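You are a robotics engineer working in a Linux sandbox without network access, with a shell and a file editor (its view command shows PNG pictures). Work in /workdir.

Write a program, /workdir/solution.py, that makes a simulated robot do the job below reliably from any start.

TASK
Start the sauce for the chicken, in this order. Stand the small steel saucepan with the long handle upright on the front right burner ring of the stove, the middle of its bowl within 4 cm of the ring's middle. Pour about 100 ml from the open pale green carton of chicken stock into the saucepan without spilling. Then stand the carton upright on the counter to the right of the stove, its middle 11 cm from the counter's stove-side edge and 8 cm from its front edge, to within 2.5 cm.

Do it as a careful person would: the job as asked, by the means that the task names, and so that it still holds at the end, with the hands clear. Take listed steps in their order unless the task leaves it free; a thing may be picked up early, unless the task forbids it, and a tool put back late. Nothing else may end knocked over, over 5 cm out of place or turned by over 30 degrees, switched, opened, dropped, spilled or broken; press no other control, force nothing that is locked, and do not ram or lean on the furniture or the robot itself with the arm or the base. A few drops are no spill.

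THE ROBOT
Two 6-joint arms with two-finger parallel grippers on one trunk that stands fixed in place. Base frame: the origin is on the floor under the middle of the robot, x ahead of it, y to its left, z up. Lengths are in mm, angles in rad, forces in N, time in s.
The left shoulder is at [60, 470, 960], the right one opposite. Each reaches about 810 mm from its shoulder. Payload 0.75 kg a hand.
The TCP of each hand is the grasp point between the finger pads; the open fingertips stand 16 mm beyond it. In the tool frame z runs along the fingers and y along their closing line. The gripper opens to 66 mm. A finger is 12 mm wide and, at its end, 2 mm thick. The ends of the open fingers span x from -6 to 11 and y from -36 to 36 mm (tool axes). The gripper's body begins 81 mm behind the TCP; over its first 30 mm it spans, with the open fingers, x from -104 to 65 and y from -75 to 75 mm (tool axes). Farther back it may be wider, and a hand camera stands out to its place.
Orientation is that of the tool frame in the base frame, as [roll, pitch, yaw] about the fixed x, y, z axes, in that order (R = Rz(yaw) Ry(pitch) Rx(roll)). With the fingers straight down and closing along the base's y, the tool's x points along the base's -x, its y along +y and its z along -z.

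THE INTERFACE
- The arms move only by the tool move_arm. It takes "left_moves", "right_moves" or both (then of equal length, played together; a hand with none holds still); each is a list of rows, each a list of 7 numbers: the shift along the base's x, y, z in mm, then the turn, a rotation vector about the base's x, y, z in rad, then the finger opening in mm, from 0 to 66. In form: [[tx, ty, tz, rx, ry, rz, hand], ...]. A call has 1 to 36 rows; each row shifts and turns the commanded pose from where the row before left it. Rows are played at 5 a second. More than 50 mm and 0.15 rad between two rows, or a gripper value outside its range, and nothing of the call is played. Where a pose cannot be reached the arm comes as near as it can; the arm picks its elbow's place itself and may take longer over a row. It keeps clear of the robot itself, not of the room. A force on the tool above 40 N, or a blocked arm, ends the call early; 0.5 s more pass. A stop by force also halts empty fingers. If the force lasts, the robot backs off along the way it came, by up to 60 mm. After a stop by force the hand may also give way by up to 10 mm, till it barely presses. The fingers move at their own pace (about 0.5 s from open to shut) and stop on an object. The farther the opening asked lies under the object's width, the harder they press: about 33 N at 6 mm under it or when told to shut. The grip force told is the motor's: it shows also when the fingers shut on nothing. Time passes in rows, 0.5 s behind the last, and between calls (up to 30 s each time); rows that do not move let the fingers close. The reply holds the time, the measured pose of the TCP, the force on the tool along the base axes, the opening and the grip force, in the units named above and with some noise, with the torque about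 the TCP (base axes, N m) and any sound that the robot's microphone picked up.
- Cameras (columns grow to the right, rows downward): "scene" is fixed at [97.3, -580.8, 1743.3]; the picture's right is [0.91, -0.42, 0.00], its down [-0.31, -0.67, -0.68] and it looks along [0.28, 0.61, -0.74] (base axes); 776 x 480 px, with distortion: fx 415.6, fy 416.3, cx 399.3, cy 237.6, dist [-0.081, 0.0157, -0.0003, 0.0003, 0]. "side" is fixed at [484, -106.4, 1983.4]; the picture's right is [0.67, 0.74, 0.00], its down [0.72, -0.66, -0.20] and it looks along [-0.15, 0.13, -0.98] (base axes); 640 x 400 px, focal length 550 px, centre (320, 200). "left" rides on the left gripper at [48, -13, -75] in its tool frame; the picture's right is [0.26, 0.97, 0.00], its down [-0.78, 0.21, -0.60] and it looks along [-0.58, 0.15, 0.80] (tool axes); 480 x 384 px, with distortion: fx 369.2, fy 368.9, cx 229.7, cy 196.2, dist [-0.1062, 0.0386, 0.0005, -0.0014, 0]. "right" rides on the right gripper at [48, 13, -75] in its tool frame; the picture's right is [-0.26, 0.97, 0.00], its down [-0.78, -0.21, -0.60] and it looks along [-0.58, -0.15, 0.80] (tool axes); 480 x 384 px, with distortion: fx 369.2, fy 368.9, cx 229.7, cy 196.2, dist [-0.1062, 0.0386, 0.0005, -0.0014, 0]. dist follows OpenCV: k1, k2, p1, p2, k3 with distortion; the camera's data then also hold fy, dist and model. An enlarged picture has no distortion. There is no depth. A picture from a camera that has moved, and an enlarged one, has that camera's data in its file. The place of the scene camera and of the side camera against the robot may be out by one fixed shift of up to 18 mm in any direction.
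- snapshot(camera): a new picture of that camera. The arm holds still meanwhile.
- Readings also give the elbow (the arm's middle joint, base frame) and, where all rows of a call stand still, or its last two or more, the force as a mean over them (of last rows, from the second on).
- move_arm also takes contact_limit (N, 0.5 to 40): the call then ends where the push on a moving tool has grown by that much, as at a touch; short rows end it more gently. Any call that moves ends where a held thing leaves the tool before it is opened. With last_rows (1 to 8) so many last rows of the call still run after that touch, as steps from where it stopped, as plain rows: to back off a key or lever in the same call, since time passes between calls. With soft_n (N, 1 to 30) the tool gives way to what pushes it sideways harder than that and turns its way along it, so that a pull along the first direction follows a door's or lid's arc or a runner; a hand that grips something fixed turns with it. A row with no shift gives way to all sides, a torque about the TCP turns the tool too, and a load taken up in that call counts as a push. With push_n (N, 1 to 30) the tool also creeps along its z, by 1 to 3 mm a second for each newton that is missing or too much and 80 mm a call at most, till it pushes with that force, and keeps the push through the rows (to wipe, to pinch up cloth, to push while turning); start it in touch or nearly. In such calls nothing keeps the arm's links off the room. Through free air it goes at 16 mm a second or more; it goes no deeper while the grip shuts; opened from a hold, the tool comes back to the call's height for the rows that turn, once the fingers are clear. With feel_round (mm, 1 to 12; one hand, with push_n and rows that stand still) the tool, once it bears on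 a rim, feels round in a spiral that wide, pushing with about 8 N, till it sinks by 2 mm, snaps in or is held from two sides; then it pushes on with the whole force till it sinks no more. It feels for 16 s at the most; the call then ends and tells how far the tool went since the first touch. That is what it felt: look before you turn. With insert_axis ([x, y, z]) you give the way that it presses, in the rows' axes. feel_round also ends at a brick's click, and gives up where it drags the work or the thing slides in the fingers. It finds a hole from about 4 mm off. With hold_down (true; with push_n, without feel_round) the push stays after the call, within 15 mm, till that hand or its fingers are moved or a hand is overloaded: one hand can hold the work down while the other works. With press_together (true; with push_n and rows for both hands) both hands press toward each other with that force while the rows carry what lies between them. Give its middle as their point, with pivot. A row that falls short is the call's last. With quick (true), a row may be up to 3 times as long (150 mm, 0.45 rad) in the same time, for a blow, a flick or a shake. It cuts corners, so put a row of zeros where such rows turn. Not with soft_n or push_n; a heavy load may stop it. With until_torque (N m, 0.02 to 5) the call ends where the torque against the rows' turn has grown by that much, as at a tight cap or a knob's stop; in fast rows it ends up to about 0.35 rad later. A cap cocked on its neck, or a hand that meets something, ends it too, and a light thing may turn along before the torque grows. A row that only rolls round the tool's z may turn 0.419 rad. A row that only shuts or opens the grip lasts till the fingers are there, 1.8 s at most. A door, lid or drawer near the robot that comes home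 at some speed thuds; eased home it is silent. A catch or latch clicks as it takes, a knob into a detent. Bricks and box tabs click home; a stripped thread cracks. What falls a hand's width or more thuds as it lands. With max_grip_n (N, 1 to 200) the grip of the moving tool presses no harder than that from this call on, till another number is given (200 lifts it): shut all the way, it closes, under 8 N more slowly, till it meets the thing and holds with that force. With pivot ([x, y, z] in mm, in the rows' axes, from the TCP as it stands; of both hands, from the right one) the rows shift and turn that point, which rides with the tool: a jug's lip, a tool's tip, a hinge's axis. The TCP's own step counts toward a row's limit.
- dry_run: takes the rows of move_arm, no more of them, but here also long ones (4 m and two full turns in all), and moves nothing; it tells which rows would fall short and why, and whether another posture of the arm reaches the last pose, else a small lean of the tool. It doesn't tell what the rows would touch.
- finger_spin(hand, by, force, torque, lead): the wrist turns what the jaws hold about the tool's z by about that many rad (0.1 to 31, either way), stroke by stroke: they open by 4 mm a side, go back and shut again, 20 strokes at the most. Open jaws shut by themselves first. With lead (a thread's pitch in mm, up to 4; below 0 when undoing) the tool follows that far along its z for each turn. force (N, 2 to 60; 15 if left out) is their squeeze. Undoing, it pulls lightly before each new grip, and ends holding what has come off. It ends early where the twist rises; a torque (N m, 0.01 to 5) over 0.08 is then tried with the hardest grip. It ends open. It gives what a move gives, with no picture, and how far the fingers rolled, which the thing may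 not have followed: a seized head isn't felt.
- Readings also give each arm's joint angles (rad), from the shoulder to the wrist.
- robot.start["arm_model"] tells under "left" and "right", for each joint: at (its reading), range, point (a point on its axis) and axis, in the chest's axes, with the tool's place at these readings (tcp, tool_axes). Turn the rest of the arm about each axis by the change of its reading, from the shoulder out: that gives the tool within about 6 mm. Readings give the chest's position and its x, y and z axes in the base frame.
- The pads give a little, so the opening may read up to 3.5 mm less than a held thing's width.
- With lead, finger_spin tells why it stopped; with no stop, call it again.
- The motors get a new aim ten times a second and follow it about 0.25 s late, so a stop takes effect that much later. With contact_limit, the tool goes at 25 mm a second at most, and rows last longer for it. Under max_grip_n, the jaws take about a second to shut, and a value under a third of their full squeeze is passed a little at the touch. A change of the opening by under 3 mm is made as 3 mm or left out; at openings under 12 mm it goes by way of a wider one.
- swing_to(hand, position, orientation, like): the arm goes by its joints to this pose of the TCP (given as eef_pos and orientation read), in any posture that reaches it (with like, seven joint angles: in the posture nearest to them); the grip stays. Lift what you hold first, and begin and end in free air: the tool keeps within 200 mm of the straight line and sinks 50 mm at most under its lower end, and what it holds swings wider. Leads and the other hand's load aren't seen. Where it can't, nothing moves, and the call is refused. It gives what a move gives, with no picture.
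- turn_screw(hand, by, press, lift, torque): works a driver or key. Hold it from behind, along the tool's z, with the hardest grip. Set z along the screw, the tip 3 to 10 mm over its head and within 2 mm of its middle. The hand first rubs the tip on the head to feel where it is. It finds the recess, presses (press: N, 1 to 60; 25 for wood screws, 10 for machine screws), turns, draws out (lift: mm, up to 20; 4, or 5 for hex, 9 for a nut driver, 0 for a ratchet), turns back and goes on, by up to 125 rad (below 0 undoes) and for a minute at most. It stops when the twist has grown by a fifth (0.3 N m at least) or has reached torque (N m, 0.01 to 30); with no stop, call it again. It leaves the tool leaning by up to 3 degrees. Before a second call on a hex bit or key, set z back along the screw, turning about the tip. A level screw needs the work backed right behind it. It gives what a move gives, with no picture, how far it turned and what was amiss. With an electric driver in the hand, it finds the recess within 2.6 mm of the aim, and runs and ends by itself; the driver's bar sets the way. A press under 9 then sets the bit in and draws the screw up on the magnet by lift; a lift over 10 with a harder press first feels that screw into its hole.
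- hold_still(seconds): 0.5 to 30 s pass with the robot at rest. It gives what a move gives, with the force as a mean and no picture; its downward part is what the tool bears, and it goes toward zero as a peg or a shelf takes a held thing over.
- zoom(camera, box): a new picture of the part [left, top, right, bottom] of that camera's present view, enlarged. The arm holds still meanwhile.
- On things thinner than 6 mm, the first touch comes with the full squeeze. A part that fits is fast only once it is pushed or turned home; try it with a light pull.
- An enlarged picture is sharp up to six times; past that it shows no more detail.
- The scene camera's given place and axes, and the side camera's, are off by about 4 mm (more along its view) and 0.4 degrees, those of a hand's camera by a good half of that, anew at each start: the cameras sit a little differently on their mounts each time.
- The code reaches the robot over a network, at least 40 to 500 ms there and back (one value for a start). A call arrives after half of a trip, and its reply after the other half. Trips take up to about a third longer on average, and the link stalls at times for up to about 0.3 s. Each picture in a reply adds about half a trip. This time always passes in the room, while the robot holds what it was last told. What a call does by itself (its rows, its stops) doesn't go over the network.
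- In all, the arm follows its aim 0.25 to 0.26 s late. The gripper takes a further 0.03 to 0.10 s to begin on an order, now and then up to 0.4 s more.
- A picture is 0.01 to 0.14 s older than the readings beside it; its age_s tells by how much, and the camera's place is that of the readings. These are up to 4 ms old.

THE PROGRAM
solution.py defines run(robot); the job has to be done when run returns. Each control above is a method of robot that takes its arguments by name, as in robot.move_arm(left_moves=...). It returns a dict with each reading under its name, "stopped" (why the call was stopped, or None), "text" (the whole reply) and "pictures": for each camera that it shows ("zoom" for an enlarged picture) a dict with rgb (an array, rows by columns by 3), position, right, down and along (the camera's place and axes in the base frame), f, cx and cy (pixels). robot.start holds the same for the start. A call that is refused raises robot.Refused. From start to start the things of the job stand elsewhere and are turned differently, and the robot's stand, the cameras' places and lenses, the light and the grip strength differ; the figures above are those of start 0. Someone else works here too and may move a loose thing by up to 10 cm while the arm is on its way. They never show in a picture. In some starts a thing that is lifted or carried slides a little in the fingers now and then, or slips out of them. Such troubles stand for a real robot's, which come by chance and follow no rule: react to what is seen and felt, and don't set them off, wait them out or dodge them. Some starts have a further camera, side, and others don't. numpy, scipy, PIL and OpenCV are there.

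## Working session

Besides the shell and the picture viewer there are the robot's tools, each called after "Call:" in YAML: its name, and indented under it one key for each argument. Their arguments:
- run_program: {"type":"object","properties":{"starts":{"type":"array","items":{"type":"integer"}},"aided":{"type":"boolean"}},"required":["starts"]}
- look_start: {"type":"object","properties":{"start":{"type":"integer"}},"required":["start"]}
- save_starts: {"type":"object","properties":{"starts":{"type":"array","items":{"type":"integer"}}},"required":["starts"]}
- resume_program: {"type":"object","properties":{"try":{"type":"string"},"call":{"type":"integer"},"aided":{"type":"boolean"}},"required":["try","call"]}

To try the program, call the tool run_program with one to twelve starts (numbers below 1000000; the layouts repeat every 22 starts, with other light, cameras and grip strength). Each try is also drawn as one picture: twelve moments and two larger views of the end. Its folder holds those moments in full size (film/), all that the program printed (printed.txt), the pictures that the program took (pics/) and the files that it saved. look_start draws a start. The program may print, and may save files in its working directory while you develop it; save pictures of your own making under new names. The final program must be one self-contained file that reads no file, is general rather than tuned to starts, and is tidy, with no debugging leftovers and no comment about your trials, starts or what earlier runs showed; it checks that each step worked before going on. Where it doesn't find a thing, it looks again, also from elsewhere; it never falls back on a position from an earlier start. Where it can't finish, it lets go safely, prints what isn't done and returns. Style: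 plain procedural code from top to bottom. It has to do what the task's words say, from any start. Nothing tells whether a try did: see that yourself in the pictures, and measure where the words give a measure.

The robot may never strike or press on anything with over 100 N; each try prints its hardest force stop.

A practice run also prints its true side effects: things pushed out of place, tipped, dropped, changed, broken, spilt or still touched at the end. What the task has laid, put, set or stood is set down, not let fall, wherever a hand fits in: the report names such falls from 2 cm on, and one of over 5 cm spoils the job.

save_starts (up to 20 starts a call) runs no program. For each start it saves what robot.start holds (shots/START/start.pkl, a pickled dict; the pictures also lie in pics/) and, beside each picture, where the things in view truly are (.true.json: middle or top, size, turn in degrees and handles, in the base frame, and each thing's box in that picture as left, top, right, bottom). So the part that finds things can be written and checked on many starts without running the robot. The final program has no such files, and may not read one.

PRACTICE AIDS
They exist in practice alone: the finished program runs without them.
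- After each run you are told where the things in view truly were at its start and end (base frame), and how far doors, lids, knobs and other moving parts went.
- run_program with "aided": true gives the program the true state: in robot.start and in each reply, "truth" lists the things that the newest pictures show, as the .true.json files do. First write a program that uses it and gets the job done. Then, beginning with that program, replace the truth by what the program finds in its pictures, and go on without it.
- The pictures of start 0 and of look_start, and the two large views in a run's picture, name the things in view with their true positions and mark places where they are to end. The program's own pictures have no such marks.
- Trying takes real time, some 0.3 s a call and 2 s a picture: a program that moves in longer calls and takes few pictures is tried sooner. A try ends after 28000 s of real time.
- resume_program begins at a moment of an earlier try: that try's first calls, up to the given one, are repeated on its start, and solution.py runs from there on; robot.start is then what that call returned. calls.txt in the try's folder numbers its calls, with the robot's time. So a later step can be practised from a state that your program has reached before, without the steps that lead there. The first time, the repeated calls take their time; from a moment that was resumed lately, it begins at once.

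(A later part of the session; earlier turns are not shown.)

```bash
cd /workdir && cat src/p7*.py src/p8*.py; cat dev/shim.py
```

```text
# ---------------------------------------------------------------- pouring

def capacity(tilt):
    """The ml that stay in the carton at a tilt."""
    heights = np.linspace(0, CAVITY[2], 100)
    surface = LIP_DEPTH * np.sin(tilt) + max(CAVITY[2] * np.cos(tilt), SPOUT_TOP * np.cos(tilt))
    depths = np.clip((surface - heights * np.cos(tilt)) / np.sin(tilt), 0, CAVITY[1])
    return depths.mean() * CAVITY[0] * CAVITY[2] / 1000


def look_into_pan(plan):
    """Take the left hand to where it sees into the pan, clear of the pouring; gives the rim's place."""
    balls = np.vstack([arm_balls("right", q) for q in plan["qs"][::2]])
    swept = np.array([(x, y, 0, 0, r, z - r, z + r) for x, y, z, r in balls])
    busy = [(np.eye(4), swept)] + [carton_blocks(place) for place in plan["ending"]]
    for aside, least in ((85, 0.62), (60, 0.55), (110, 0.48)):
        headings = yaw_of(plan["ending"][0]) / DEG - aside + np.array([0, 20, -20, 40])
        q = plan_view("left", apply(state["pan"], Z * 45), headings, (54, 48, 60),
                      (350, 400, 460, 520), busy)
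        if q is not None:
            travel("left", q)
            view = look("left")
            seen, share = locate(view, rim_outline, guess_of(state["pan"]), spread_in(view))
            if share > least and apart(pose_of(seen), state["pan"]) < 32:
                return seen
    raise Trouble("the left hand does not see the pan where it was")


def watch_pan(seen):
    """A close picture of the pan from the left hand, and the rim's place in it."""
    view = look("left", apply(pose_of(seen), np.vstack([arc(100, PAN_HEIGHT, 12), arc(90, 0, 12)])))
    guess, share = locate(view, rim_outline, seen, [3, 3, 2, 0, 0.01, 0.01, 0.005])
    moved = eye_in(view, guess) @ np.linalg.inv(eye_in(view, seen))
    if share < 0.4 or np.linalg.norm(moved[:3, 3]) > 18:
        raise Trouble("the pan is not where it was")
    return view, guess


def floor_tint(view, guess):
    """The yellowness at points of the pan's floor; not a number where the floor is hidden."""
    xs, ys = np.meshgrid(*[np.linspace(-FLOOR_RADIUS, FLOOR_RADIUS, 61)] * 2)
    points = np.column_stack([xs.ravel(), ys.ravel(), np.full(xs.size, FLOOR_HEIGHT + 2)])
    eye = eye_in(view, guess)[:3, 3]
    at_rim = points + (eye - points) * (PAN_HEIGHT - points[:, 2:]) / (eye[2] - points[:, 2:])
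    pixels = drawn(view, guess, points)[0]
    seen = ((np.hypot(*points.T[:2]) < FLOOR_RADIUS) & (np.hypot(*at_rim.T[:2]) < WALL_RADIUS - 4)
            & (sample(view["free"], pixels) > 0.99))
    if seen.mean() < 0.1:
        raise Trouble("the pan's floor is not to be seen")
    _, green, blue = np.log(sample(view["image"], pixels) + 15).T
    return np.where(seen, green - blue, np.nan).reshape(xs.shape)


def covered_share(tint, dry):
    """The share of the floor that is clearly yellower than what it mirrored when dry."""
    wet = np.clip(cv2.dilate(np.nan_to_num(dry), np.ones((5, 5))) + 0.2, 0.42, 0.54)
    return (tint > wet)[np.isfinite(tint)].mean()


def tilt_on(spot, ml):
    """Tilt so much further that about so many ml leave the carton."""
    tilts = tilt_now() + np.linspace(0, 4 * DEG, 21)
    tilt = np.interp(ml, [capacity(tilts[0]) - capacity(t) for t in tilts], tilts)
    if tilt > 120 * DEG:
        raise Trouble("the carton is empty")
    carry([spot @ tilted_carton(tilt)], mm=8., rad=0.02)


def measure_fill(spot, seen):
    """Tilt in small steps until stock covers the pan's floor; gives how full the carton was.

    The tilt at the first splash tells that, if a pool follows that stays.
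    """
    dry, fills = floor_tint(*watch_pan(seen)), []
    while True:
        tilt_on(spot, capacity(tilt_now()) / 18)
        wait(2)
        splash, kept = covered_share(floor_tint(*watch_pan(seen)), dry), capacity(tilt_now())
        if splash < 0.03:
            fills = []
            continue
        wait(20)
        state["poured"] = SPLASH_ML + POOL_ML * splash ** 2
        fills = fills[-2:] + [min(kept, capacity(tilt_now())) + state["poured"]]
        if covered_share(floor_tint(*watch_pan(seen)), dry) > 0.7:
            return fills[0]


def note_poured():
    """Reckon from the tilt what has left the carton; gives the ml that are still missing."""
    gone = state["fill"] - capacity(tilt_now())
    state["poured"] = max(state["poured"], gone)
    return WANTED_ML - gone


def pour(spot, seen):
    """Tilt in ever smaller steps until the wanted amount has left the carton."""
    watch_pan(seen)
    carry([spot @ tilted_carton(tilt * DEG) for tilt in range(0, 45, 4)])
    if state["fill"] is None:
        state["fill"] = measure_fill(spot, seen)
    missing = note_poured()
    while missing > 6:
        watch_pan(seen)
        tilt_on(spot, np.clip(missing / 2, 5, 24))
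        wait(3)
        missing = note_poured()
    wait(10)
    note_poured()


def right_carton(spot):
    """Tilt the carton back along the way it came, and let its lip drip off over the pan."""
    for end, seconds in ((55 * DEG, 4), (0, 0.5)):
        if tilt_now() > end:
            tilts = np.arange(end, tilt_now(), 4 * DEG)[::-1]
            carry([spot @ tilted_carton(tilt) for tilt in tilts], mm=10., rad=0.05)
            wait(seconds)


def pour_stock(plan):
    """Pour while the left hand watches the pan, then stand the carton in its place."""
    spot = plan["ending"][0] @ np.linalg.inv(tilted_carton(0))
    seen = look_into_pan(plan)
    take(plan)
    carry(plan["way"])
    try:
        grip = pose(Z * state["load"]["slid"]) @ pouring_grip()
        if joints_along("right", [place @ grip for place in plan["ending"]]) is None:
            raise Trouble("the carton has slid too far to pour from it")
        pour(spot, seen)
    finally:
        if holding():
            right_carton(spot)
            onward = None
            if state["poured"] > ENOUGH_ML:
                onward = plan_carton_to_place([load_now()], [(0, [state["load"]["grip"]])], 100,
                                              joints_now("right"))
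            carry(onward["way"] if onward else plan["way"][::-1], exactly=True)
    let_go()


# ---------------------------------------------------------------- the job

def begin(robot):
    pictures = robot.start["pictures"]
    state.clear()
    state.update(robot=robot, reading=robot.start, stove=None, pan=None, carton=None, load=None,
                 fill=None, poured=0., troubles=0, moves=dict(pan=0, carton=0),
                 grip=dict.fromkeys(SHOULDER, OPEN), rise=dict.fromkeys(SHOULDER, 0),
                 correction={camera: np.eye(4) for camera in pictures})
    state["mount"] = {hand: np.linalg.inv(tool_now(hand)) @ camera_pose(pictures[hand])
                      for hand in SHOULDER}


def steps_left():
    """What is still to do, by the latest look. A second go at a step is judged less strictly."""
    def placed(name, place, strict, lenient):
        within = lenient if state["moves"][name] > 1 or (name == "pan" and state["poured"]) else strict
        return state[name] is not None and apart(state[name], on_stove(place)) < within

    done = {"stand the pan on the ring": placed("pan", (0, 0), 26, 32),
            "pour the stock": state["poured"] > ENOUGH_ML,
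            "stand the carton in its place": placed("carton", CARTON_PLACE, 14, 18)}
    return [step for step in done if not done[step]]


def look_round():
    draw_back()
    if state["stove"] is None:
        find("stove")
        take_bearings()
    for name in ("pan", "carton"):
        find(name)
        draw_back()


def do_step(step):
    if step == "stand the pan on the ring":
        shift_thing(plan_pan_to_ring(), "the pan to the ring")
        state["moves"]["pan"] += 1
    elif step == "pour the stock":
        goals = pouring_goals(state["pan"])
        plan = plan_pouring(state["carton"], goals)
        if plan and (plan["cost"] < 3 or apart(state["carton"], on_stove(STAGE)) < 25):
            pour_stock(plan)
            state["moves"]["carton"] = 1
        else:
            shift_thing(plan_carton_to_stage(goals), "the carton for pouring")
    else:
        plan = plan_carton_to_place(both_ways_round(state["carton"]), carton_approaches(), 55)
        shift_thing(plan, "the carton to its place")
        state["moves"]["carton"] += 1


def run(robot):
    begin(robot)
    calibrate_right_camera()
    for _ in range(16):
        try:
            look_round()
            if not steps_left():
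                print(f"Done: about {state['poured']:.0f} ml are in the pan.")
                return
            do_step(steps_left()[0])
        except (Trouble, robot.Refused) as trouble:
            print(f"Trouble: {trouble}.")
            let_go()
            state["troubles"] += 1
            if state["troubles"] == 8:
                break
    print("Not done:", "; ".join(steps_left()))

import copy, pickle, traceback, sys
cv2.setNumThreads(1)
np.set_printoptions(precision=1, suppress=True, linewidth=200)
LOG=[]; NOTE=[]
def note(*a): NOTE.append(' '.join(map(str,(state['robot'].n,)+a))); open('notes.txt','w').write('\n'.join(NOTE)+'\n')
class Spy:
    def __init__(s,r): s.r=r; s.start=r.start; s.Refused=r.Refused; s.truth={}; s.keep(r.start); s.n=0
    def keep(s,x):
        for t in x.get('truth') or []: s.truth[t['name']]=t
    def __getattr__(s,k):
        def f(**kw):
            x=getattr(s.r,k)(**kw); s.keep(x); s.n+=1
            if x.get('stopped'): note('STOP',x['stopped'])
            extra=[l for l in x['text'].split('\n') if not l.startswith(('left','right','chest','t:','taken','truth')) and 'times' not in l and 'stops so far' not in l and 'stopped in' not in l]
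            if extra: note('TEXT',extra)
            y=dict(x); y.pop('truth',0); y['pictures']={a:dict(b,rgb=cv2.imencode('.jpg',b['rgb'],[1,96])[1]) for a,b in (x.get('pictures') or {}).items()}
            LOG.append(dict(n=s.n,call=k,kw=kw,reply=y,true={a:true_pose(a) for a in ('stove','pan','carton')} if y['pictures'] else None,tag=sys._getframe(2).f_code.co_name,reading=state.get('reading') and {a:b for a,b in state['reading'].items() if a not in('pictures','truth','text')},
                            st={a:copy.deepcopy(state[a]) for a in ('stove','pan','carton','mount','correction','load','poured','fill') if a in state}))
            return x
        return f
def true_pose(name):
    t=state['robot'].truth.get({'stove':'front right burner','pan':'small saucepan','carton':'stock carton'}[name])
    if t is None: return None
    if name=='stove': return standing(*t['top'][:2],0)
    y=t['yaw']*DEG
    if name=='pan': return standing(t['centre'][0]-84*np.cos(y),t['centre'][1]-84*np.sin(y),y)
    return standing(*t['centre'][:2],y+np.pi,912)
_locate=locate
def locate(view,outline,expected,spread):
    g,sh=_locate(view,outline,expected,spread); o=outline.__name__[:-8]
    T=true_pose({'ring':'stove','rim':'pan'}.get(o,o)) if o!='finger' else None
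    d=g[:3] if T is None else g[:3]-T[:3,3]; a=g[3] if T is None else wrap(2*(g[3]-yaw_of(T)))/2
    if sys._getframe(1).f_code.co_name!='slide_seen': note('  ',sys._getframe(1).f_code.co_name,view['camera'],o,'at' if T is None else 'err',d,f'{a/DEG:.1f}',g[4:]/DEG,f'sh {sh:.2f}')
    if LOG: LOG[-1].setdefault('fits',[]).append((o,g,sh,expected))
    return g,sh
_take=take
def take(plan):
    note('TAKE',plan['name'],plan['hand'],'cost %.1f'%plan['cost'],plan['approach'][-1][:3,2],plan['approach'][0][:3,3],plan['approach'][0][:3,2],'to yaw %.0f'%(yaw_of(plan['ending'][0])/DEG))
    _take(plan); note('  held',state['load']['grip'][:3,3],opening_now(plan['hand']),'bias',state['load']['bias'][:2,3])
_set_down=set_down
def set_down():
    a=load_now()[:3,3]; _set_down(); note('  down from',a-state['stove'][:3,3],'to',load_now()[:3,3]-state['stove'][:3,3],'tilt %.1f'%(tilt_now()/DEG))
_find=find
def find(name):
    _find(name); T=true_pose(name); S=true_pose('stove')
    if name!='stove': note('FOUND',name,state[name][:2,3]-state['stove'][:2,3],'%.0f'%(yaw_of(state[name])/DEG),'' if T is None or S is None else f'true {T[:2,3]-S[:2,3]}')
def marked(f):
    def g(camera,guess):
        r=f(camera,guess); NOTE[-1]+=f' mark {r[2]:.2f}'
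        if len(NOTE)>1 and 'fit_pan' in NOTE[-2] and ' rim ' in NOTE[-2]: NOTE.pop(-2)
        return r
    return g
fit_pan,fit_carton,fit_stove=map(marked,(fit_pan,fit_carton,fit_stove))
_bear=take_bearings
def take_bearings():
    _bear(); S=true_pose('stove'); note('STOVE',state['stove'][:2,3],'' if S is None else S[:2,3])
def stock_level(view, guess):
    eye, heights = eye_in(view, guess)[:3, 3], np.arange(4, 26, 0.2)
    wall = np.array([arc(70.5, z, 160, np.arctan2(-eye[1], -eye[0]), 0.8) for z in heights])
    colours = sample(view["image"], drawn(view, guess, wall.reshape(-1, 3))[0]).reshape(*wall.shape)
    light, tint = np.log(colours[..., 1] + 10), (colours[..., 1] - colours[..., 2]) / (colours.sum(-1) + 150)
    dip = np.minimum(light[:-14], light[14:]) - light[7:-7]
    drop = (tint[:-14] - tint[14:]) * (tint[:-14] > 0.11)
    score = gaussian_filter1d((np.clip(dip / 0.06, 0, 1) + np.clip(drop / 0.2, 0, 1)).mean(1), 2)
    return heights[7:-7][score.argmax()], score.max()
_floor=floor_tint
def floor_tint(view,guess):
    t=_floor(view,guess); state.setdefault('dry0',t)
    z,sc=stock_level(view,guess); NOTE.pop()
    if len(NOTE)>1 and NOTE[-1].count(" cov 0.00") and NOTE[-2].count(' cov 0.00'): NOTE.pop()
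    note(f"   t{state['reading']['t']:.0f} tilt {tilt_now()/DEG:.2f} cap {capacity(tilt_now()):.0f} cov {covered_share(t,state['dry0']):.2f} lvl {z:.1f} {sc:.2f} rim {LOG[-1]['fits'][-1][2]:.2f} prev {state['poured']:.0f} lip",apply(load_now(),(0,11,177))-state['pan'][:3,3])
    return t
_rc=right_carton
def right_carton(spot):
    _rc(spot)
    try:
        g=[e for e in LOG if e.get('fits') and e['fits'][-1][0]=='rim'][-1]['fits'][-1][1]; wait(8); v,g=watch_pan(g); NOTE.pop(); note('AUDIT level %.1f %.2f'%stock_level(v,g),'est %.0f fill %s'%(state['poured'],state['fill']))
    except Exception as e: note('AUDIT',e)
_cg=check_grip
def check_grip():
    L=state['load']; a=L['slid']
    try: _cg()
    finally:
        if L['slid']!=a: note('  SLID %.1f at tilt %.0f'%(L['slid'],tilt_now()/DEG))
_ss=slide_seen
def slide_seen(view):
    r=_ss(view)
    if r is None and state['load']['marks'] is not None: note('  NO MATCH')
    return r
_to=tilt_on
def tilt_on(spot,ml):
    if state['fill']:
        if 'watch_pan' in NOTE[-1]: NOTE.pop()
        note('   tilt %.2f gone %.0f step %.0f'%(tilt_now()/DEG,state['fill']-capacity(tilt_now()),ml))
    _to(spot,ml)
_print=print
def print(*a): note('PRINT',*a); _print(*a)
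_run=run
def run(robot):
    spy=Spy(robot)
    try: _run(spy)
    finally:
        pickle.dump(dict(start=robot.start,log=LOG),open('log.pkl','wb')); open('notes.txt','w').write('\n'.join(NOTE)+'\n')
```

```bash
cd /workdir/runs && for d in 019_*; do echo "== $d"; grep -E "AUDIT|SLID|NO MATCH|PRINT|STOP|TAKE|held|look_into|TEXT" $d/notes.txt | cut -c1-170; done
```

```text
== 019_start46
18 TAKE pan left cost 0.1 [-0.7  0.  -0.7] [125.    0.  177.6] [-0.7  0.  -0.7] to yaw 110
25 PRINT Trouble: the pan is not where it was.
31 TAKE pan left cost 0.1 [-0.7  0.  -0.7] [125.    0.  177.6] [-0.7  0.  -0.7] to yaw 110
48   held [125.2   0.1  82.8] 14.0 bias [7.1 6.3]
80 TAKE carton right cost 4.3 [ 0.4  0.  -0.9] [-40.  30. 217.] [ 0.4  0.  -0.9] to yaw 15
97   held [  9.    0.3 134.7] 56.4 bias [ 4.4 -5.5]
140    look_into_pan left rim err [-2.  13.9 13.2] -0.5 [ 2.5  1.8 -0.4] sh 0.92
140 TAKE carton right cost 2.4 [ 1.   0.  -0.3] [-40. -30. 217.] [ 0.6  0.  -0.8] to yaw 12
174   SLID 25.8 at tilt 0
176   held [-13.5   0.4 129. ] 56.7 bias [ 3.2 -3.9]
182   SLID 32.1 at tilt 0
184   SLID 36.7 at tilt 0
193   SLID 42.0 at tilt 6
336   SLID 49.2 at tilt 40
346   SLID 55.8 at tilt 0
346 PRINT Trouble: the carton has slid down to the fingertips.
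383 TAKE carton right cost 0.9 [ 0.6  0.  -0.8] [-40.  30. 217.] [ 0.6  0.  -0.8] to yaw 0
402   held [ 10.1  -0.6 139.2] 56.7 bias [ 3.3 -1.3]
406   SLID 40.8 at tilt 2
406 PRINT Trouble: the carton has slid down to the fingertips.
427 TAKE carton right cost 0.9 [ 0.6  0.  -0.8] [-40.  30. 217.] [ 0.6  0.  -0.8] to yaw 0
449   held [  9.2  -1.1 138.4] 56.7 bias [ 3.4 -0.2]
454 STOP stopped in row 4 (right hand): the force on the tool passed its limit at 40 N (the readings are from after the stop); the commanded pose is now the measured one
456   SLID 40.3 at tilt 3
456 PRINT Trouble: the carton has slid down to the fingertips.
473 TAKE carton right cost 0.9 [ 0.6  0.  -0.8] [-40.  30. 217.] [ 0.6  0.  -0.8] to yaw 0
491   held [  8.3  -0.4 145.7] 56.4 bias [ 3. -4.]
528 PRINT Done: about 106 ml are in the pan.
== 019_start49
19 TAKE pan left cost 0.1 [-0.7  0.  -0.7] [125.    0.  177.6] [-0.7  0.  -0.7] to yaw 110
39   held [124.7  -0.2  75.7] 13.8 bias [5.3 3.2]
72 TAKE carton right cost 4.7 [ 0.2  0.  -1. ] [-40.  30. 217.] [ 0.2  0.  -1. ] to yaw -15
90   held [ 10.5   0.5 136.3] 56.8 bias [ 3.9 -6.6]
102   SLID 22.3 at tilt 1
102 PRINT Trouble: the carton has slid down to the fingertips.
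120 TAKE carton right cost 3.3 [ 0.6  0.  -0.8] [-40.  30. 217.] [ 0.6  0.  -0.8] to yaw -15
140   held [ 11.3   0.3 142.6] 56.8 bias [ 3.2 -4.1]
170 STOP stopped in row 1 (right hand): the force on the tool passed its limit at 40 N (the readings are from after the stop); the commanded pose is now the measured one
187    look_into_pan left rim err [-3.8 10.9  9.4] -0.2 [ 1.2  0.4 -0.2] sh 0.90
187 TAKE carton right cost 3.1 [ 1.   0.  -0.3] [-40. -30. 217.] [ 0.6  0.  -0.8] to yaw 12
209   held [-12.9  -0.4 105.3] 56.8 bias [ 4.6 -2.7]
236   SLID 5.1 at tilt 30
243   SLID 12.5 at tilt 47
380   SLID 15.4 at tilt 65
402 AUDIT level 12.4 0.33 est 104 fill 264.6131881550958
410   SLID 20.4 at tilt 0
444 PRINT Done: about 104 ml are in the pan.
== 019_start55
19 TAKE pan left cost 0.1 [-0.7  0.  -0.7] [125.    0.  177.6] [-0.7  0.  -0.7] to yaw 110
34   held [125.5  -1.1  71.9] 10.2 bias [-9.5  3.8]
36 STOP stopped in row 2 (left hand): the held thing left the tool; the commanded pose is now the measured one
36 PRINT Trouble: the pan slipped out of the fingers.
45 TAKE pan left cost 0.1 [-0.7  0.  -0.7] [125.    0.  177.6] [-0.7  0.  -0.7] to yaw 110
61   held [126.7  -1.2  69. ] 9.5 bias [-9.3  2.9]
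97 TAKE carton right cost 4.5 [ 0.4  0.  -0.9] [-40.  30. 217.] [ 0.4  0.  -0.9] to yaw 15
119   held [  8.4   1.5 144. ] 56.4 bias [-9.  -0.3]
170    look_into_pan left rim err [-3.5  8.6 16.4] -0.6 [ 2.6 -1.   0.3] sh 0.83
170 TAKE carton right cost 2.8 [ 1.   0.  -0.3] [-40.  30. 217.] [ 0.4  0.  -0.9] to yaw 6
196   held [-12.3  -0.3  98.7] 56.4 bias [-10.4   0.5]
375 AUDIT level 13.0 0.19 est 101 fill 270.77279141342535
421 TAKE carton right cost 0.7 [ 0.6  0.  -0.8] [-40.  30. 217.] [ 0.6  0.  -0.8] to yaw -0
440   held [  9.3  -0.6 131.5] 56.4 bias [-8.3 -1.9]
476 PRINT Done: about 101 ml are in the pan.
== 019_start57
18 TAKE pan right cost 2.2 [-0.8  0.3 -0.5] [125.    0.  177.6] [-0.8  0.3 -0.5] to yaw -170
43   held [126.3   0.1  77.7] 14.6 bias [-6.2  0.7]
44 STOP stopped in row 4 (right hand): the force on the tool passed its limit at 40 N (the readings are from after the stop); the commanded pose is now the measured one
46 STOP stopped in row 4 (right hand): the force on the tool passed its limit at 40 N (the readings are from after the stop); the commanded pose is now the measured one
76 TAKE carton right cost 4.6 [ 0.2  0.  -1. ] [-40.  30. 217.] [ 0.2  0.  -1. ] to yaw -15
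93   held [ 10.5   3.  136.6] 57.8 bias [ 1.1 -5. ]
100 STOP stopped in row 2 (right hand): the force on the tool passed its limit at 40 N (the readings are from after the stop); the commanded pose is now the measured one
107 STOP stopped in row 3 (right hand): the force on the tool passed its limit at 40 N (the readings are from after the stop); the commanded pose is now the measured one
114 STOP stopped in row 2 (right hand): the force on the tool passed its limit at 40 N (the readings are from after the stop); the commanded pose is now the measured one
121 STOP stopped in row 1 (right hand): the force on the tool passed its limit at 40 N (the readings are from after the stop); the commanded pose is now the measured one
137    look_into_pan left rim err [ 11.  -13.6   7.2] -0.5 [-2.4 -2.2 -0.5] sh 0.48
140    look_into_pan left rim err [-2.3 18.7 11.9] -0.5 [ 5.7 -2.7 -0.6] sh 0.89
140 TAKE carton right cost 3.1 [ 1.   0.  -0.3] [-40. -30. 217.] [ 0.6  0.  -0.8] to yaw 12
165   held [-12.8  -0.5 102.6] 56.6 bias [ 3.5 -5.3]
169   SLID 2.8 at tilt 1
173   SLID 9.2 at tilt 0
177   SLID 12.1 at tilt 0
267   SLID 15.6 at tilt 88
326 AUDIT level 11.8 0.21 est 98 fill 312.807482570386
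370 PRINT Done: about 98 ml are in the pan.
== 019_start62
22 TAKE pan left cost 0.1 [-0.7  0.  -0.7] [125.    0.  177.6] [-0.7  0.  -0.7] to yaw 110
40   held [124.5   0.3  79.8] 13.7 bias [-8.6 14.6]
69 TAKE carton right cost 8.0 [ 0.7  0.  -0.7] [ -4.  30. 217.] [ 0.7  0.  -0.7] to yaw 15
87   held [ 17.4   0.  141.4] 56.7 bias [-5.7  1.2]
125    look_into_pan left rim err [-5.7  8.9 12.9] 0.6 [ 1.4 -0.   0.3] sh 0.86
125 TAKE carton right cost 4.1 [ 1.   0.  -0.3] [-40.  30. 217.] [ 0.6  0.  -0.8] to yaw 24
152   SLID 32.3 at tilt 0
154   held [-12.7   0.2 130.3] 56.6 bias [-5.  -0.6]
310   SLID 35.7 at tilt 37
323 AUDIT level 11.8 0.19 est 96 fill 288.28145794445027
331   SLID 39.4 at tilt 0
364 PRINT Done: about 96 ml are in the pan.
== 019_start63
19 TAKE pan left cost 1.5 [ 0.5  0.2 -0.8] [125.    0.  177.6] [ 0.5  0.2 -0.8] to yaw -170
36   held [123.2  -1.2  72.2] 9.9 bias [ 3.3 -0.4]
61 TAKE carton right cost 4.9 [ 0.4  0.  -0.9] [-40.  30. 217.] [ 0.4  0.  -0.9] to yaw 15
77   held [  9.7   0.4 135.3] 56.7 bias [-1.7 -2.3]
117    look_into_pan left rim err [-1.   9.3 15. ] 0.6 [ 2.4  0.8 -0.2] sh 0.91
117 TAKE carton right cost 2.6 [ 1.   0.  -0.3] [-40. -30. 217.] [ 0.6  0.  -0.8] to yaw 6
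138   held [-12.8  -0.1 101.9] 56.7 bias [ 0.4 -1.9]
315 AUDIT level 13.2 0.35 est 104 fill 257.9046381340271
354 PRINT Done: about 104 ml are in the pan.
== 019_start64
18 TAKE pan left cost 0.1 [-0.7  0.  -0.7] [125.    0.  177.6] [-0.7  0.  -0.7] to yaw 110
36   held [124.   -0.   80.1] 11.2 bias [4.6 6. ]
39 STOP stopped in row 4 (left hand): the held thing left the tool; the commanded pose is now the measured one
39 PRINT Trouble: the pan slipped out of the fingers.
48 TAKE pan left cost 0.1 [-0.7  0.  -0.7] [125.    0.  177.6] [-0.7  0.  -0.7] to yaw 110
66   held [125.9   0.1  74.1] 9.8 bias [4.7 5.2]
88 TAKE carton right cost 4.7 [ 0.4  0.  -0.9] [-40.  30. 217.] [ 0.4  0.  -0.9] to yaw 15
109   held [  8.9   1.  139.9] 56.5 bias [-0.9  2.3]
152    look_into_pan left rim err [-1.2 13.8 13.1] -0.0 [ 3.2  0.1 -0.2] sh 0.87
152 TAKE carton right cost 2.3 [ 1.   0.  -0.3] [-40.  30. 217.] [ 0.6  0.  -0.8] to yaw 6
173   held [-12.9  -1.2 101. ] 56.5 bias [-2.6  3.9]
340 AUDIT level 13.0 0.27 est 108 fill 323.09140110356884
346   SLID 7.1 at tilt 0
383 PRINT Done: about 108 ml are in the pan.
== 019_start66
18 TAKE pan left cost 1.5 [ 0.5  0.2 -0.8] [125.    0.  177.6] [ 0.5  0.2 -0.8] to yaw -170
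34   held [123.5  -1.   77.4] 11.2 bias [ -5.7 -12. ]
59 TAKE carton right cost 5.1 [ 0.4  0.  -0.9] [-40.  30. 217.] [ 0.4  0.  -0.9] to yaw 15
75   held [ 10.5   0.4 133.7] 56.8 bias [-1.4 -3.5]
118    look_into_pan left rim err [-0.4  6.2 12.4] 0.1 [ 0.7  0.  -0.2] sh 0.84
118 TAKE carton right cost 2.5 [ 1.   0.  -0.3] [-40.  30. 217.] [ 0.6  0.  -0.8] to yaw 6
139   SLID 27.0 at tilt 0
141   held [-13.5   1.  128.9] 56.4 bias [ 0.6 -2.1]
158   SLID 30.2 at tilt 5
301   SLID 35.9 at tilt 46
316 AUDIT level 12.2 0.24 est 106 fill 324.461126656465
357 PRINT Done: about 106 ml are in the pan.
== 019_start67
32 TAKE pan right cost 1.9 [-0.8  0.3 -0.5] [125.    0.  177.6] [-0.8  0.3 -0.5] to yaw -170
49   held [125.8  -1.1  84.4] 14.8 bias [ 4.9 -5.9]
86 TAKE carton right cost 5.1 [ 0.6  0.  -0.8] [-40.  30. 217.] [ 0.6  0.  -0.8] to yaw -0
108   held [  8.2   1.3 141.5] 56.9 bias [ 7.2 -3.3]
160    look_into_pan left rim err [ 1.2 11.8 10.9] 0.5 [ 2.6 -3.8 -0.6] sh 0.84
160 TAKE carton right cost 2.9 [ 1.   0.  -0.3] [-40.  30. 217.] [ 0.6  0.  -0.8] to yaw 6
182   held [-13.3   0.4 107.2] 56.9 bias [2.4 4.2]
367 AUDIT level 11.8 0.26 est 98 fill 248.2103507552367
413 PRINT Done: about 98 ml are in the pan.
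== 019_start69
18 TAKE pan left cost 0.1 [-0.7  0.  -0.7] [125.    0.  177.6] [-0.7  0.  -0.7] to yaw 110
33   held [124.3   1.   71.3] 14.7 bias [-0.7  3.3]
64 TAKE carton right cost 4.7 [ 0.2  0.  -1. ] [-40.  30. 217.] [ 0.2  0.  -1. ] to yaw -15
82   held [ 10.    1.4 134.9] 56.6 bias [-0.  -5.8]
128    look_into_pan left rim err [-0.7  2.4  3.6] -0.1 [-1.7  2.1 -0. ] sh 0.84
128 TAKE carton right cost 3.2 [ 1.   0.  -0.3] [-40. -30. 217.] [ 0.6  0.  -0.8] to yaw 12
150   held [-12.4  -0.3 101.7] 57.0 bias [ 3.5 -5. ]
335 AUDIT level 13.0 0.29 est 106 fill 237.26421392232945
379 PRINT Done: about 106 ml are in the pan.
== 019_start74
22 TAKE pan left cost 0.1 [-0.7  0.  -0.7] [125.    0.  177.6] [-0.7  0.  -0.7] to yaw 110
38   held [125.6   1.9  67.4] 14.3 bias [-11.3   9.2]
41 STOP stopped in row 4 (left hand): the held thing left the tool; the commanded pose is now the measured one
41 PRINT Trouble: the pan slipped out of the fingers.
51 TAKE pan left cost 0.1 [-0.7  0.  -0.7] [125.    0.  177.6] [-0.7  0.  -0.7] to yaw 110
68   held [124.8  -0.6  68.3] 14.3 bias [-13.3   6.8]
69 STOP stopped in row 4 (left hand): the held thing left the tool; the commanded pose is now the measured one
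69 PRINT Trouble: the pan slipped out of the fingers.
78 TAKE pan left cost 0.2 [-0.7  0.  -0.7] [125.    0.  177.6] [-0.7  0.  -0.7] to yaw 110
94   held [125.2  -0.6  69.2] 14.6 bias [-13.5   7.2]
131 TAKE carton right cost 7.0 [ 0.7  0.  -0.7] [-34.  30. 217.] [ 0.7  0.  -0.7] to yaw 15
147   held [ 15.4   0.9 146. ] 56.7 bias [-2.2  0.3]
199    look_into_pan left rim err [-12.3  -1.7  -3.6] -0.7 [-4.4  1.7  0.4] sh 0.93
199 TAKE carton right cost 4.2 [ 1.   0.  -0.3] [-40. -30. 217.] [ 0.6  0.  -0.8] to yaw 30
228   held [-12.9  -1.  101.7] 57.5 bias [-4.6 -0. ]
407 AUDIT level 11.4 0.21 est 97 fill 268.0529921453119
456 PRINT Done: about 97 ml are in the pan.
== 019_start76
23 TAKE pan right cost 0.5 [-0.7  0.  -0.7] [125.    0.  177.6] [-0.7  0.  -0.7] to yaw 130
30 PRINT Trouble: the pan is not where it was.
36 TAKE pan right cost 0.5 [-0.7  0.  -0.7] [125.    0.  177.6] [-0.7  0.  -0.7] to yaw 130
50   held [124.    0.1  77.8] 12.5 bias [-0.3 -3.5]
83 TAKE carton right cost 5.9 [ 0.2  0.  -1. ] [-40.  30. 217.] [ 0.2  0.  -1. ] to yaw 60
101   held [  9.6   0.2 135.9] 56.9 bias [-2.5 -1.8]
135    look_into_pan left rim err [-3.3 16.4  5.2] -0.0 [-0.2 -0.9 -0.1] sh 0.79
135 TAKE carton right cost 4.2 [ 1.   0.  -0.3] [-40.  30. 217.] [ 0.6  0.  -0.8] to yaw -36
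158   held [-11.6   0.5  99.8] 56.9 bias [-2.4 -2.1]
208   SLID 2.3 at tilt 63
319   SLID 8.7 at tilt 55
337 AUDIT level 12.2 0.45 est 100 fill 273.3768524731734
384 PRINT Done: about 100 ml are in the pan.
```

```bash
cd /workdir/runs && sed -n '/^140 TAKE/,$p' 019_start46/notes.txt | cut -c1-170; ls 019_start46; cat 019_start46/printed.txt
```

```text
140 TAKE carton right cost 2.4 [ 1.   0.  -0.3] [-40. -30. 217.] [ 0.6  0.  -0.8] to yaw 12
144    line_up right carton err [0.1 4.8 2.7] 2.7 [ 2.4  1.6 -0.4] sh 0.91
149    line_up right carton err [0.7 3.5 2.4] 2.8 [ 2.7  1.5 -0.4] sh 0.93
154    line_up right carton err [0.9 3.4 2.4] 2.8 [ 2.7  1.5 -0.4] sh 0.92
159    line_up right carton err [0.8 3.6 2.2] 2.8 [ 2.7  1.5 -0.4] sh 0.93
174   SLID 25.8 at tilt 0
176   held [-13.5   0.4 129. ] 56.7 bias [ 3.2 -3.9]
182   SLID 32.1 at tilt 0
184   SLID 36.7 at tilt 0
191    watch_pan left rim err [-1.9 13.8 13.9] -0.5 [ 2.3  1.8 -0.4] sh 0.92
193   SLID 42.0 at tilt 6
204    t245 tilt 43.82 cap 783 cov 0.00 lvl 7.0 0.51 rim 0.97 prev 0 lip [-16.5 -51.2 200.8]
300    t348 tilt 92.62 cap 241 cov 0.42 lvl 5.4 0.25 rim 0.94 prev 0 lip [-19.3 -29.7 157.9]
302    t369 tilt 92.90 cap 235 cov 0.71 lvl 6.8 0.43 rim 0.94 prev 19 lip [-19.6 -30.  155.6]
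303    tilt 92.90 gone 19 step 24
307    tilt 93.89 gone 39 step 24
311    tilt 95.13 gone 65 step 18
315    tilt 96.43 gone 91 step 5
336   SLID 49.2 at tilt 40
346   SLID 55.8 at tilt 0
346 PRINT Trouble: the carton has slid down to the fingertips.
363   down from [   6.2 -158.9   27. ] to [   3.8 -163.2   -2.6] tilt 0.8
373    fit_pan scene pan err [-8.2  1.4  4. ] -0.7 [-0.  0.  0.] sh 0.63 mark 0.97
374    fit_pan scene pan err [-8.3  0.7  4.4] -0.7 [-0.1  0.   0. ] sh 0.70 mark 1.05
375    fit_pan scene pan err [-29.9 260.2  -2.3] 7.4 [ 0. -0.  0.] sh 0.53 mark 0.72
376    fit_pan scene pan err [-5.8  7.5  0.2] -1.1 [ 0. -0. -0.] sh 0.53 mark 0.85
377    fit_pan scene pan err [188.1 342.7   2. ] 25.1 [-0.1 -0.  -0. ] sh 0.33 mark 0.58
377 FOUND pan [-1.1  2.1] 112 true [1.8 0.7]
379    fit_carton scene carton err [-3.1  8.4 -1.9] -0.3 [ 0. -0. -0.] sh 0.49 mark 0.98
380    fit_carton scene carton err [-2.6  9.4 -2.6] -0.4 [ 0. -0. -0.] sh 0.54 mark 1.05
381    fit_carton scene carton err [-66.3  19.4   0.5] 76.9 [0. 0. 0.] sh 0.39 mark 0.61
382    fit_carton scene carton err [-12.8 -12.    0.5] -84.4 [ 0.  0. -0.] sh 0.45 mark 0.55
383    fit_carton scene carton err [85.2 61.  -0.1] -41.9 [ 0. -0. -0.] sh 0.44 mark 0.67
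383 FOUND carton [  -0.4 -164.5] 11 true [  -1. -168.]
383 TAKE carton right cost 0.9 [ 0.6  0.  -0.8] [-40.  30. 217.] [ 0.6  0.  -0.8] to yaw 0
390    line_up right carton err [ 2.6  8.3 -0.1] 1.6 [ 3.9  1.5 -0.4] sh 0.92
395    line_up right carton err [-0.2  6.   1.3] 1.4 [ 4.4  1.5 -0.3] sh 0.93
402   held [ 10.1  -0.6 139.2] 56.7 bias [ 3.3 -1.3]
406   SLID 40.8 at tilt 2
406 PRINT Trouble: the carton has slid down to the fingertips.
409   down from [ -30.  -189.     2.6] to [ -27.5 -189.2    2.1] tilt 3.0
417    fit_pan scene pan err [-8.6 -1.   5.4] -0.6 [-0.1  0.   0. ] sh 0.75 mark 1.17
418    fit_pan scene pan err [-8.5 -0.9  5.1] -0.8 [-0.1  0.   0. ] sh 0.75 mark 1.18
419    fit_pan scene pan err [-29.9 260.2  -2.3] 7.4 [ 0. -0.  0.] sh 0.53 mark 0.72
420    fit_pan scene pan err [-9.8 -3.7  7. ] -0.6 [-0.1  0.   0. ] sh 0.72 mark 1.13
421    fit_pan scene pan err [-6.2  2.5  2.8] -1.0 [-0. -0. -0.] sh 0.72 mark 1.14
421 FOUND pan [-1.   1.2] 112 true [1.8 0.7]
423    fit_carton scene carton err [-2.4 11.6 -2.7] -1.3 [ 0.  0. -0.] sh 0.52 mark 1.02
424    fit_carton scene carton err [-3.2 10.4 -1.8] -1.2 [0. 0. 0.] sh 0.53 mark 1.03
425    fit_carton scene carton err [ 1.8 20.3 -2.2] 10.5 [ 0.1 -0.  -0. ] sh 0.39 mark 0.58
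426    fit_carton scene carton err [  28.3 -152.2    2. ] 82.5 [-0.  0.  0.] sh 0.37 mark 0.71
427    fit_carton scene carton err [  30.4 -120.1    0.9] 62.2 [-0.  0. -0.] sh 0.30 mark 0.61
427 FOUND carton [ -20.8 -184.8] 6 true [ -21. -190.]
427 TAKE carton right cost 0.9 [ 0.6  0.  -0.8] [-40.  30. 217.] [ 0.6  0.  -0.8] to yaw 0
434    line_up right carton err [ 2.5 11.1  0. ] 1.8 [ 4.9  1.6 -0.5] sh 0.92
439    line_up right carton err [-0.3  8.6  2.1] 1.6 [ 5.5  1.4 -0.5] sh 0.93
444    line_up right carton err [-0.4  8.8  2.2] 1.5 [ 5.5  1.4 -0.5] sh 0.85
449   held [  9.2  -1.1 138.4] 56.7 bias [ 3.4 -0.2]
454 STOP stopped in row 4 (right hand): the force on the tool passed its limit at 40 N (the readings are from after the stop); the commanded pose is now the measured one
456   SLID 40.3 at tilt 3
456 PRINT Trouble: the carton has slid down to the fingertips.
459   down from [ -60.3 -217.     2.8] to [ -57.7 -217.2    2.8] tilt 3.8
467    fit_pan scene pan err [-8.7 -1.8  5.8] -0.5 [-0.1  0.  -0. ] sh 0.75 mark 1.19
468    fit_pan scene pan err [-8.5 -1.   5.3] -0.9 [-0.1  0.   0. ] sh 0.73 mark 1.18
469    fit_pan scene pan err [-30.  260.1  -2.3] 7.4 [ 0. -0.  0.] sh 0.53 mark 0.72
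470    fit_pan scene pan err [-7.   0.7  4.2] -0.6 [-0.1 -0.  -0. ] sh 0.73 mark 1.19
471    fit_pan scene pan err [188.2 344.    2.3] 28.1 [-0.1 -0.  -0. ] sh 0.35 mark 0.60
471 FOUND pan [-0.9  1. ] 112 true [1.8 0.7]
473    fit_carton scene carton err [-1.4  9.8 -4.1] -0.3 [ 0. -0. -0.] sh 0.91 mark 1.49
473 FOUND carton [ -46.5 -218.9] 1 true [ -48. -222.]
473 TAKE carton right cost 0.9 [ 0.6  0.  -0.8] [-40.  30. 217.] [ 0.6  0.  -0.8] to yaw 0
480    line_up right carton err [4.1 3.8 2.1] 2.5 [ 2.2  1.4 -0.5] sh 0.92
484    line_up right carton err [0.5 3.8 2.9] 2.4 [ 2.6  1.2 -0.4] sh 0.83
491   held [  8.3  -0.4 145.7] 56.4 bias [ 3. -4.]
515   down from [ -80.2 -311.4   27.5] to [ -78.4 -312.8    0. ] tilt 1.0
522    fit_pan scene pan err [-8.7 -1.9  5.8] -0.5 [-0.1  0.  -0. ] sh 0.73 mark 1.18
523    fit_pan scene pan err [-8.5 -1.   5.3] -0.8 [-0.1  0.   0. ] sh 0.74 mark 1.18
524    fit_pan scene pan err [-30.1 260.2  -2.3] 1.1 [ 0. -0.  0.] sh 0.54 mark 0.71
525    fit_pan scene pan err [-7.1  0.6  4.2] -0.6 [-0.1 -0.  -0. ] sh 0.73 mark 1.18
526    fit_pan scene pan err [188.2 343.9   2.3] 28.2 [-0.1 -0.  -0. ] sh 0.33 mark 0.58
526 FOUND pan [-0.9  1.2] 112 true [1.8 0.7]
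528    fit_carton scene carton err [-2.2  8.6 -2.7] -0.1 [ 0.  0. -0.] sh 0.87 mark 1.42
528 FOUND carton [ -80.8 -312.7] -2 true [ -82. -316.]
528 PRINT Done: about 106 ml are in the pan.
calls.txt
film
film.png
log.pkl
notes.txt
pics
printed.txt
solution.py
Trouble: the pan is not where it was.
Trouble: the carton has slid down to the fingertips.
Trouble: the carton has slid down to the fingertips.
Trouble: the carton has slid down to the fingertips.
Done: about 106 ml are in the pan.
```

```bash
cd /workdir; cat dev/t36.py; cat dev/t38.py
```

```text
exec(open('/workdir/dev/lib.py').read())
def mv(name,a,b):
    for x in loadr(name)['log']:
        if x['call']=='move_arm' and a<=x['n']<=b:
            h='left' if 'left_moves' in x['kw'] else 'right'; r=np.array(x['kw'][h+'_moves']); y=x['reply']; state['reading']=y
            print(x['n'],len(r),r[:,:3].sum(0).round(0),(r[:,3:6].sum(0)/DEG).round(0),(np.array(y[h+'_eef_pos'])-x['reading'][h+'_eef_pos']).round(0),np.round(y[h+'_wrist_force']),y[h+'_torque'],joints_now(h).round(2))
if __name__=='__main__': mv(sys.argv[1],int(sys.argv[2]),int(sys.argv[3]))
exec(open('/workdir/dev/lib.py').read())
def grid(ims,cols=4,out='/workdir/dev/m1.png'):
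    ims=[cv2.resize(i,(480,384)) for i in ims]; ims+=[np.zeros_like(ims[0])]*(-len(ims)%cols)
    cv2.imwrite(out,np.vstack([np.hstack(ims[k:k+cols]) for k in range(0,len(ims),cols)]))
if __name__=='__main__':
    ims=[]
    for a in sys.argv[1:]:
        n,ns=a.split(':'); ims+=fitpics(n,list(map(int,ns.split(','))))
    grid(ims)
```

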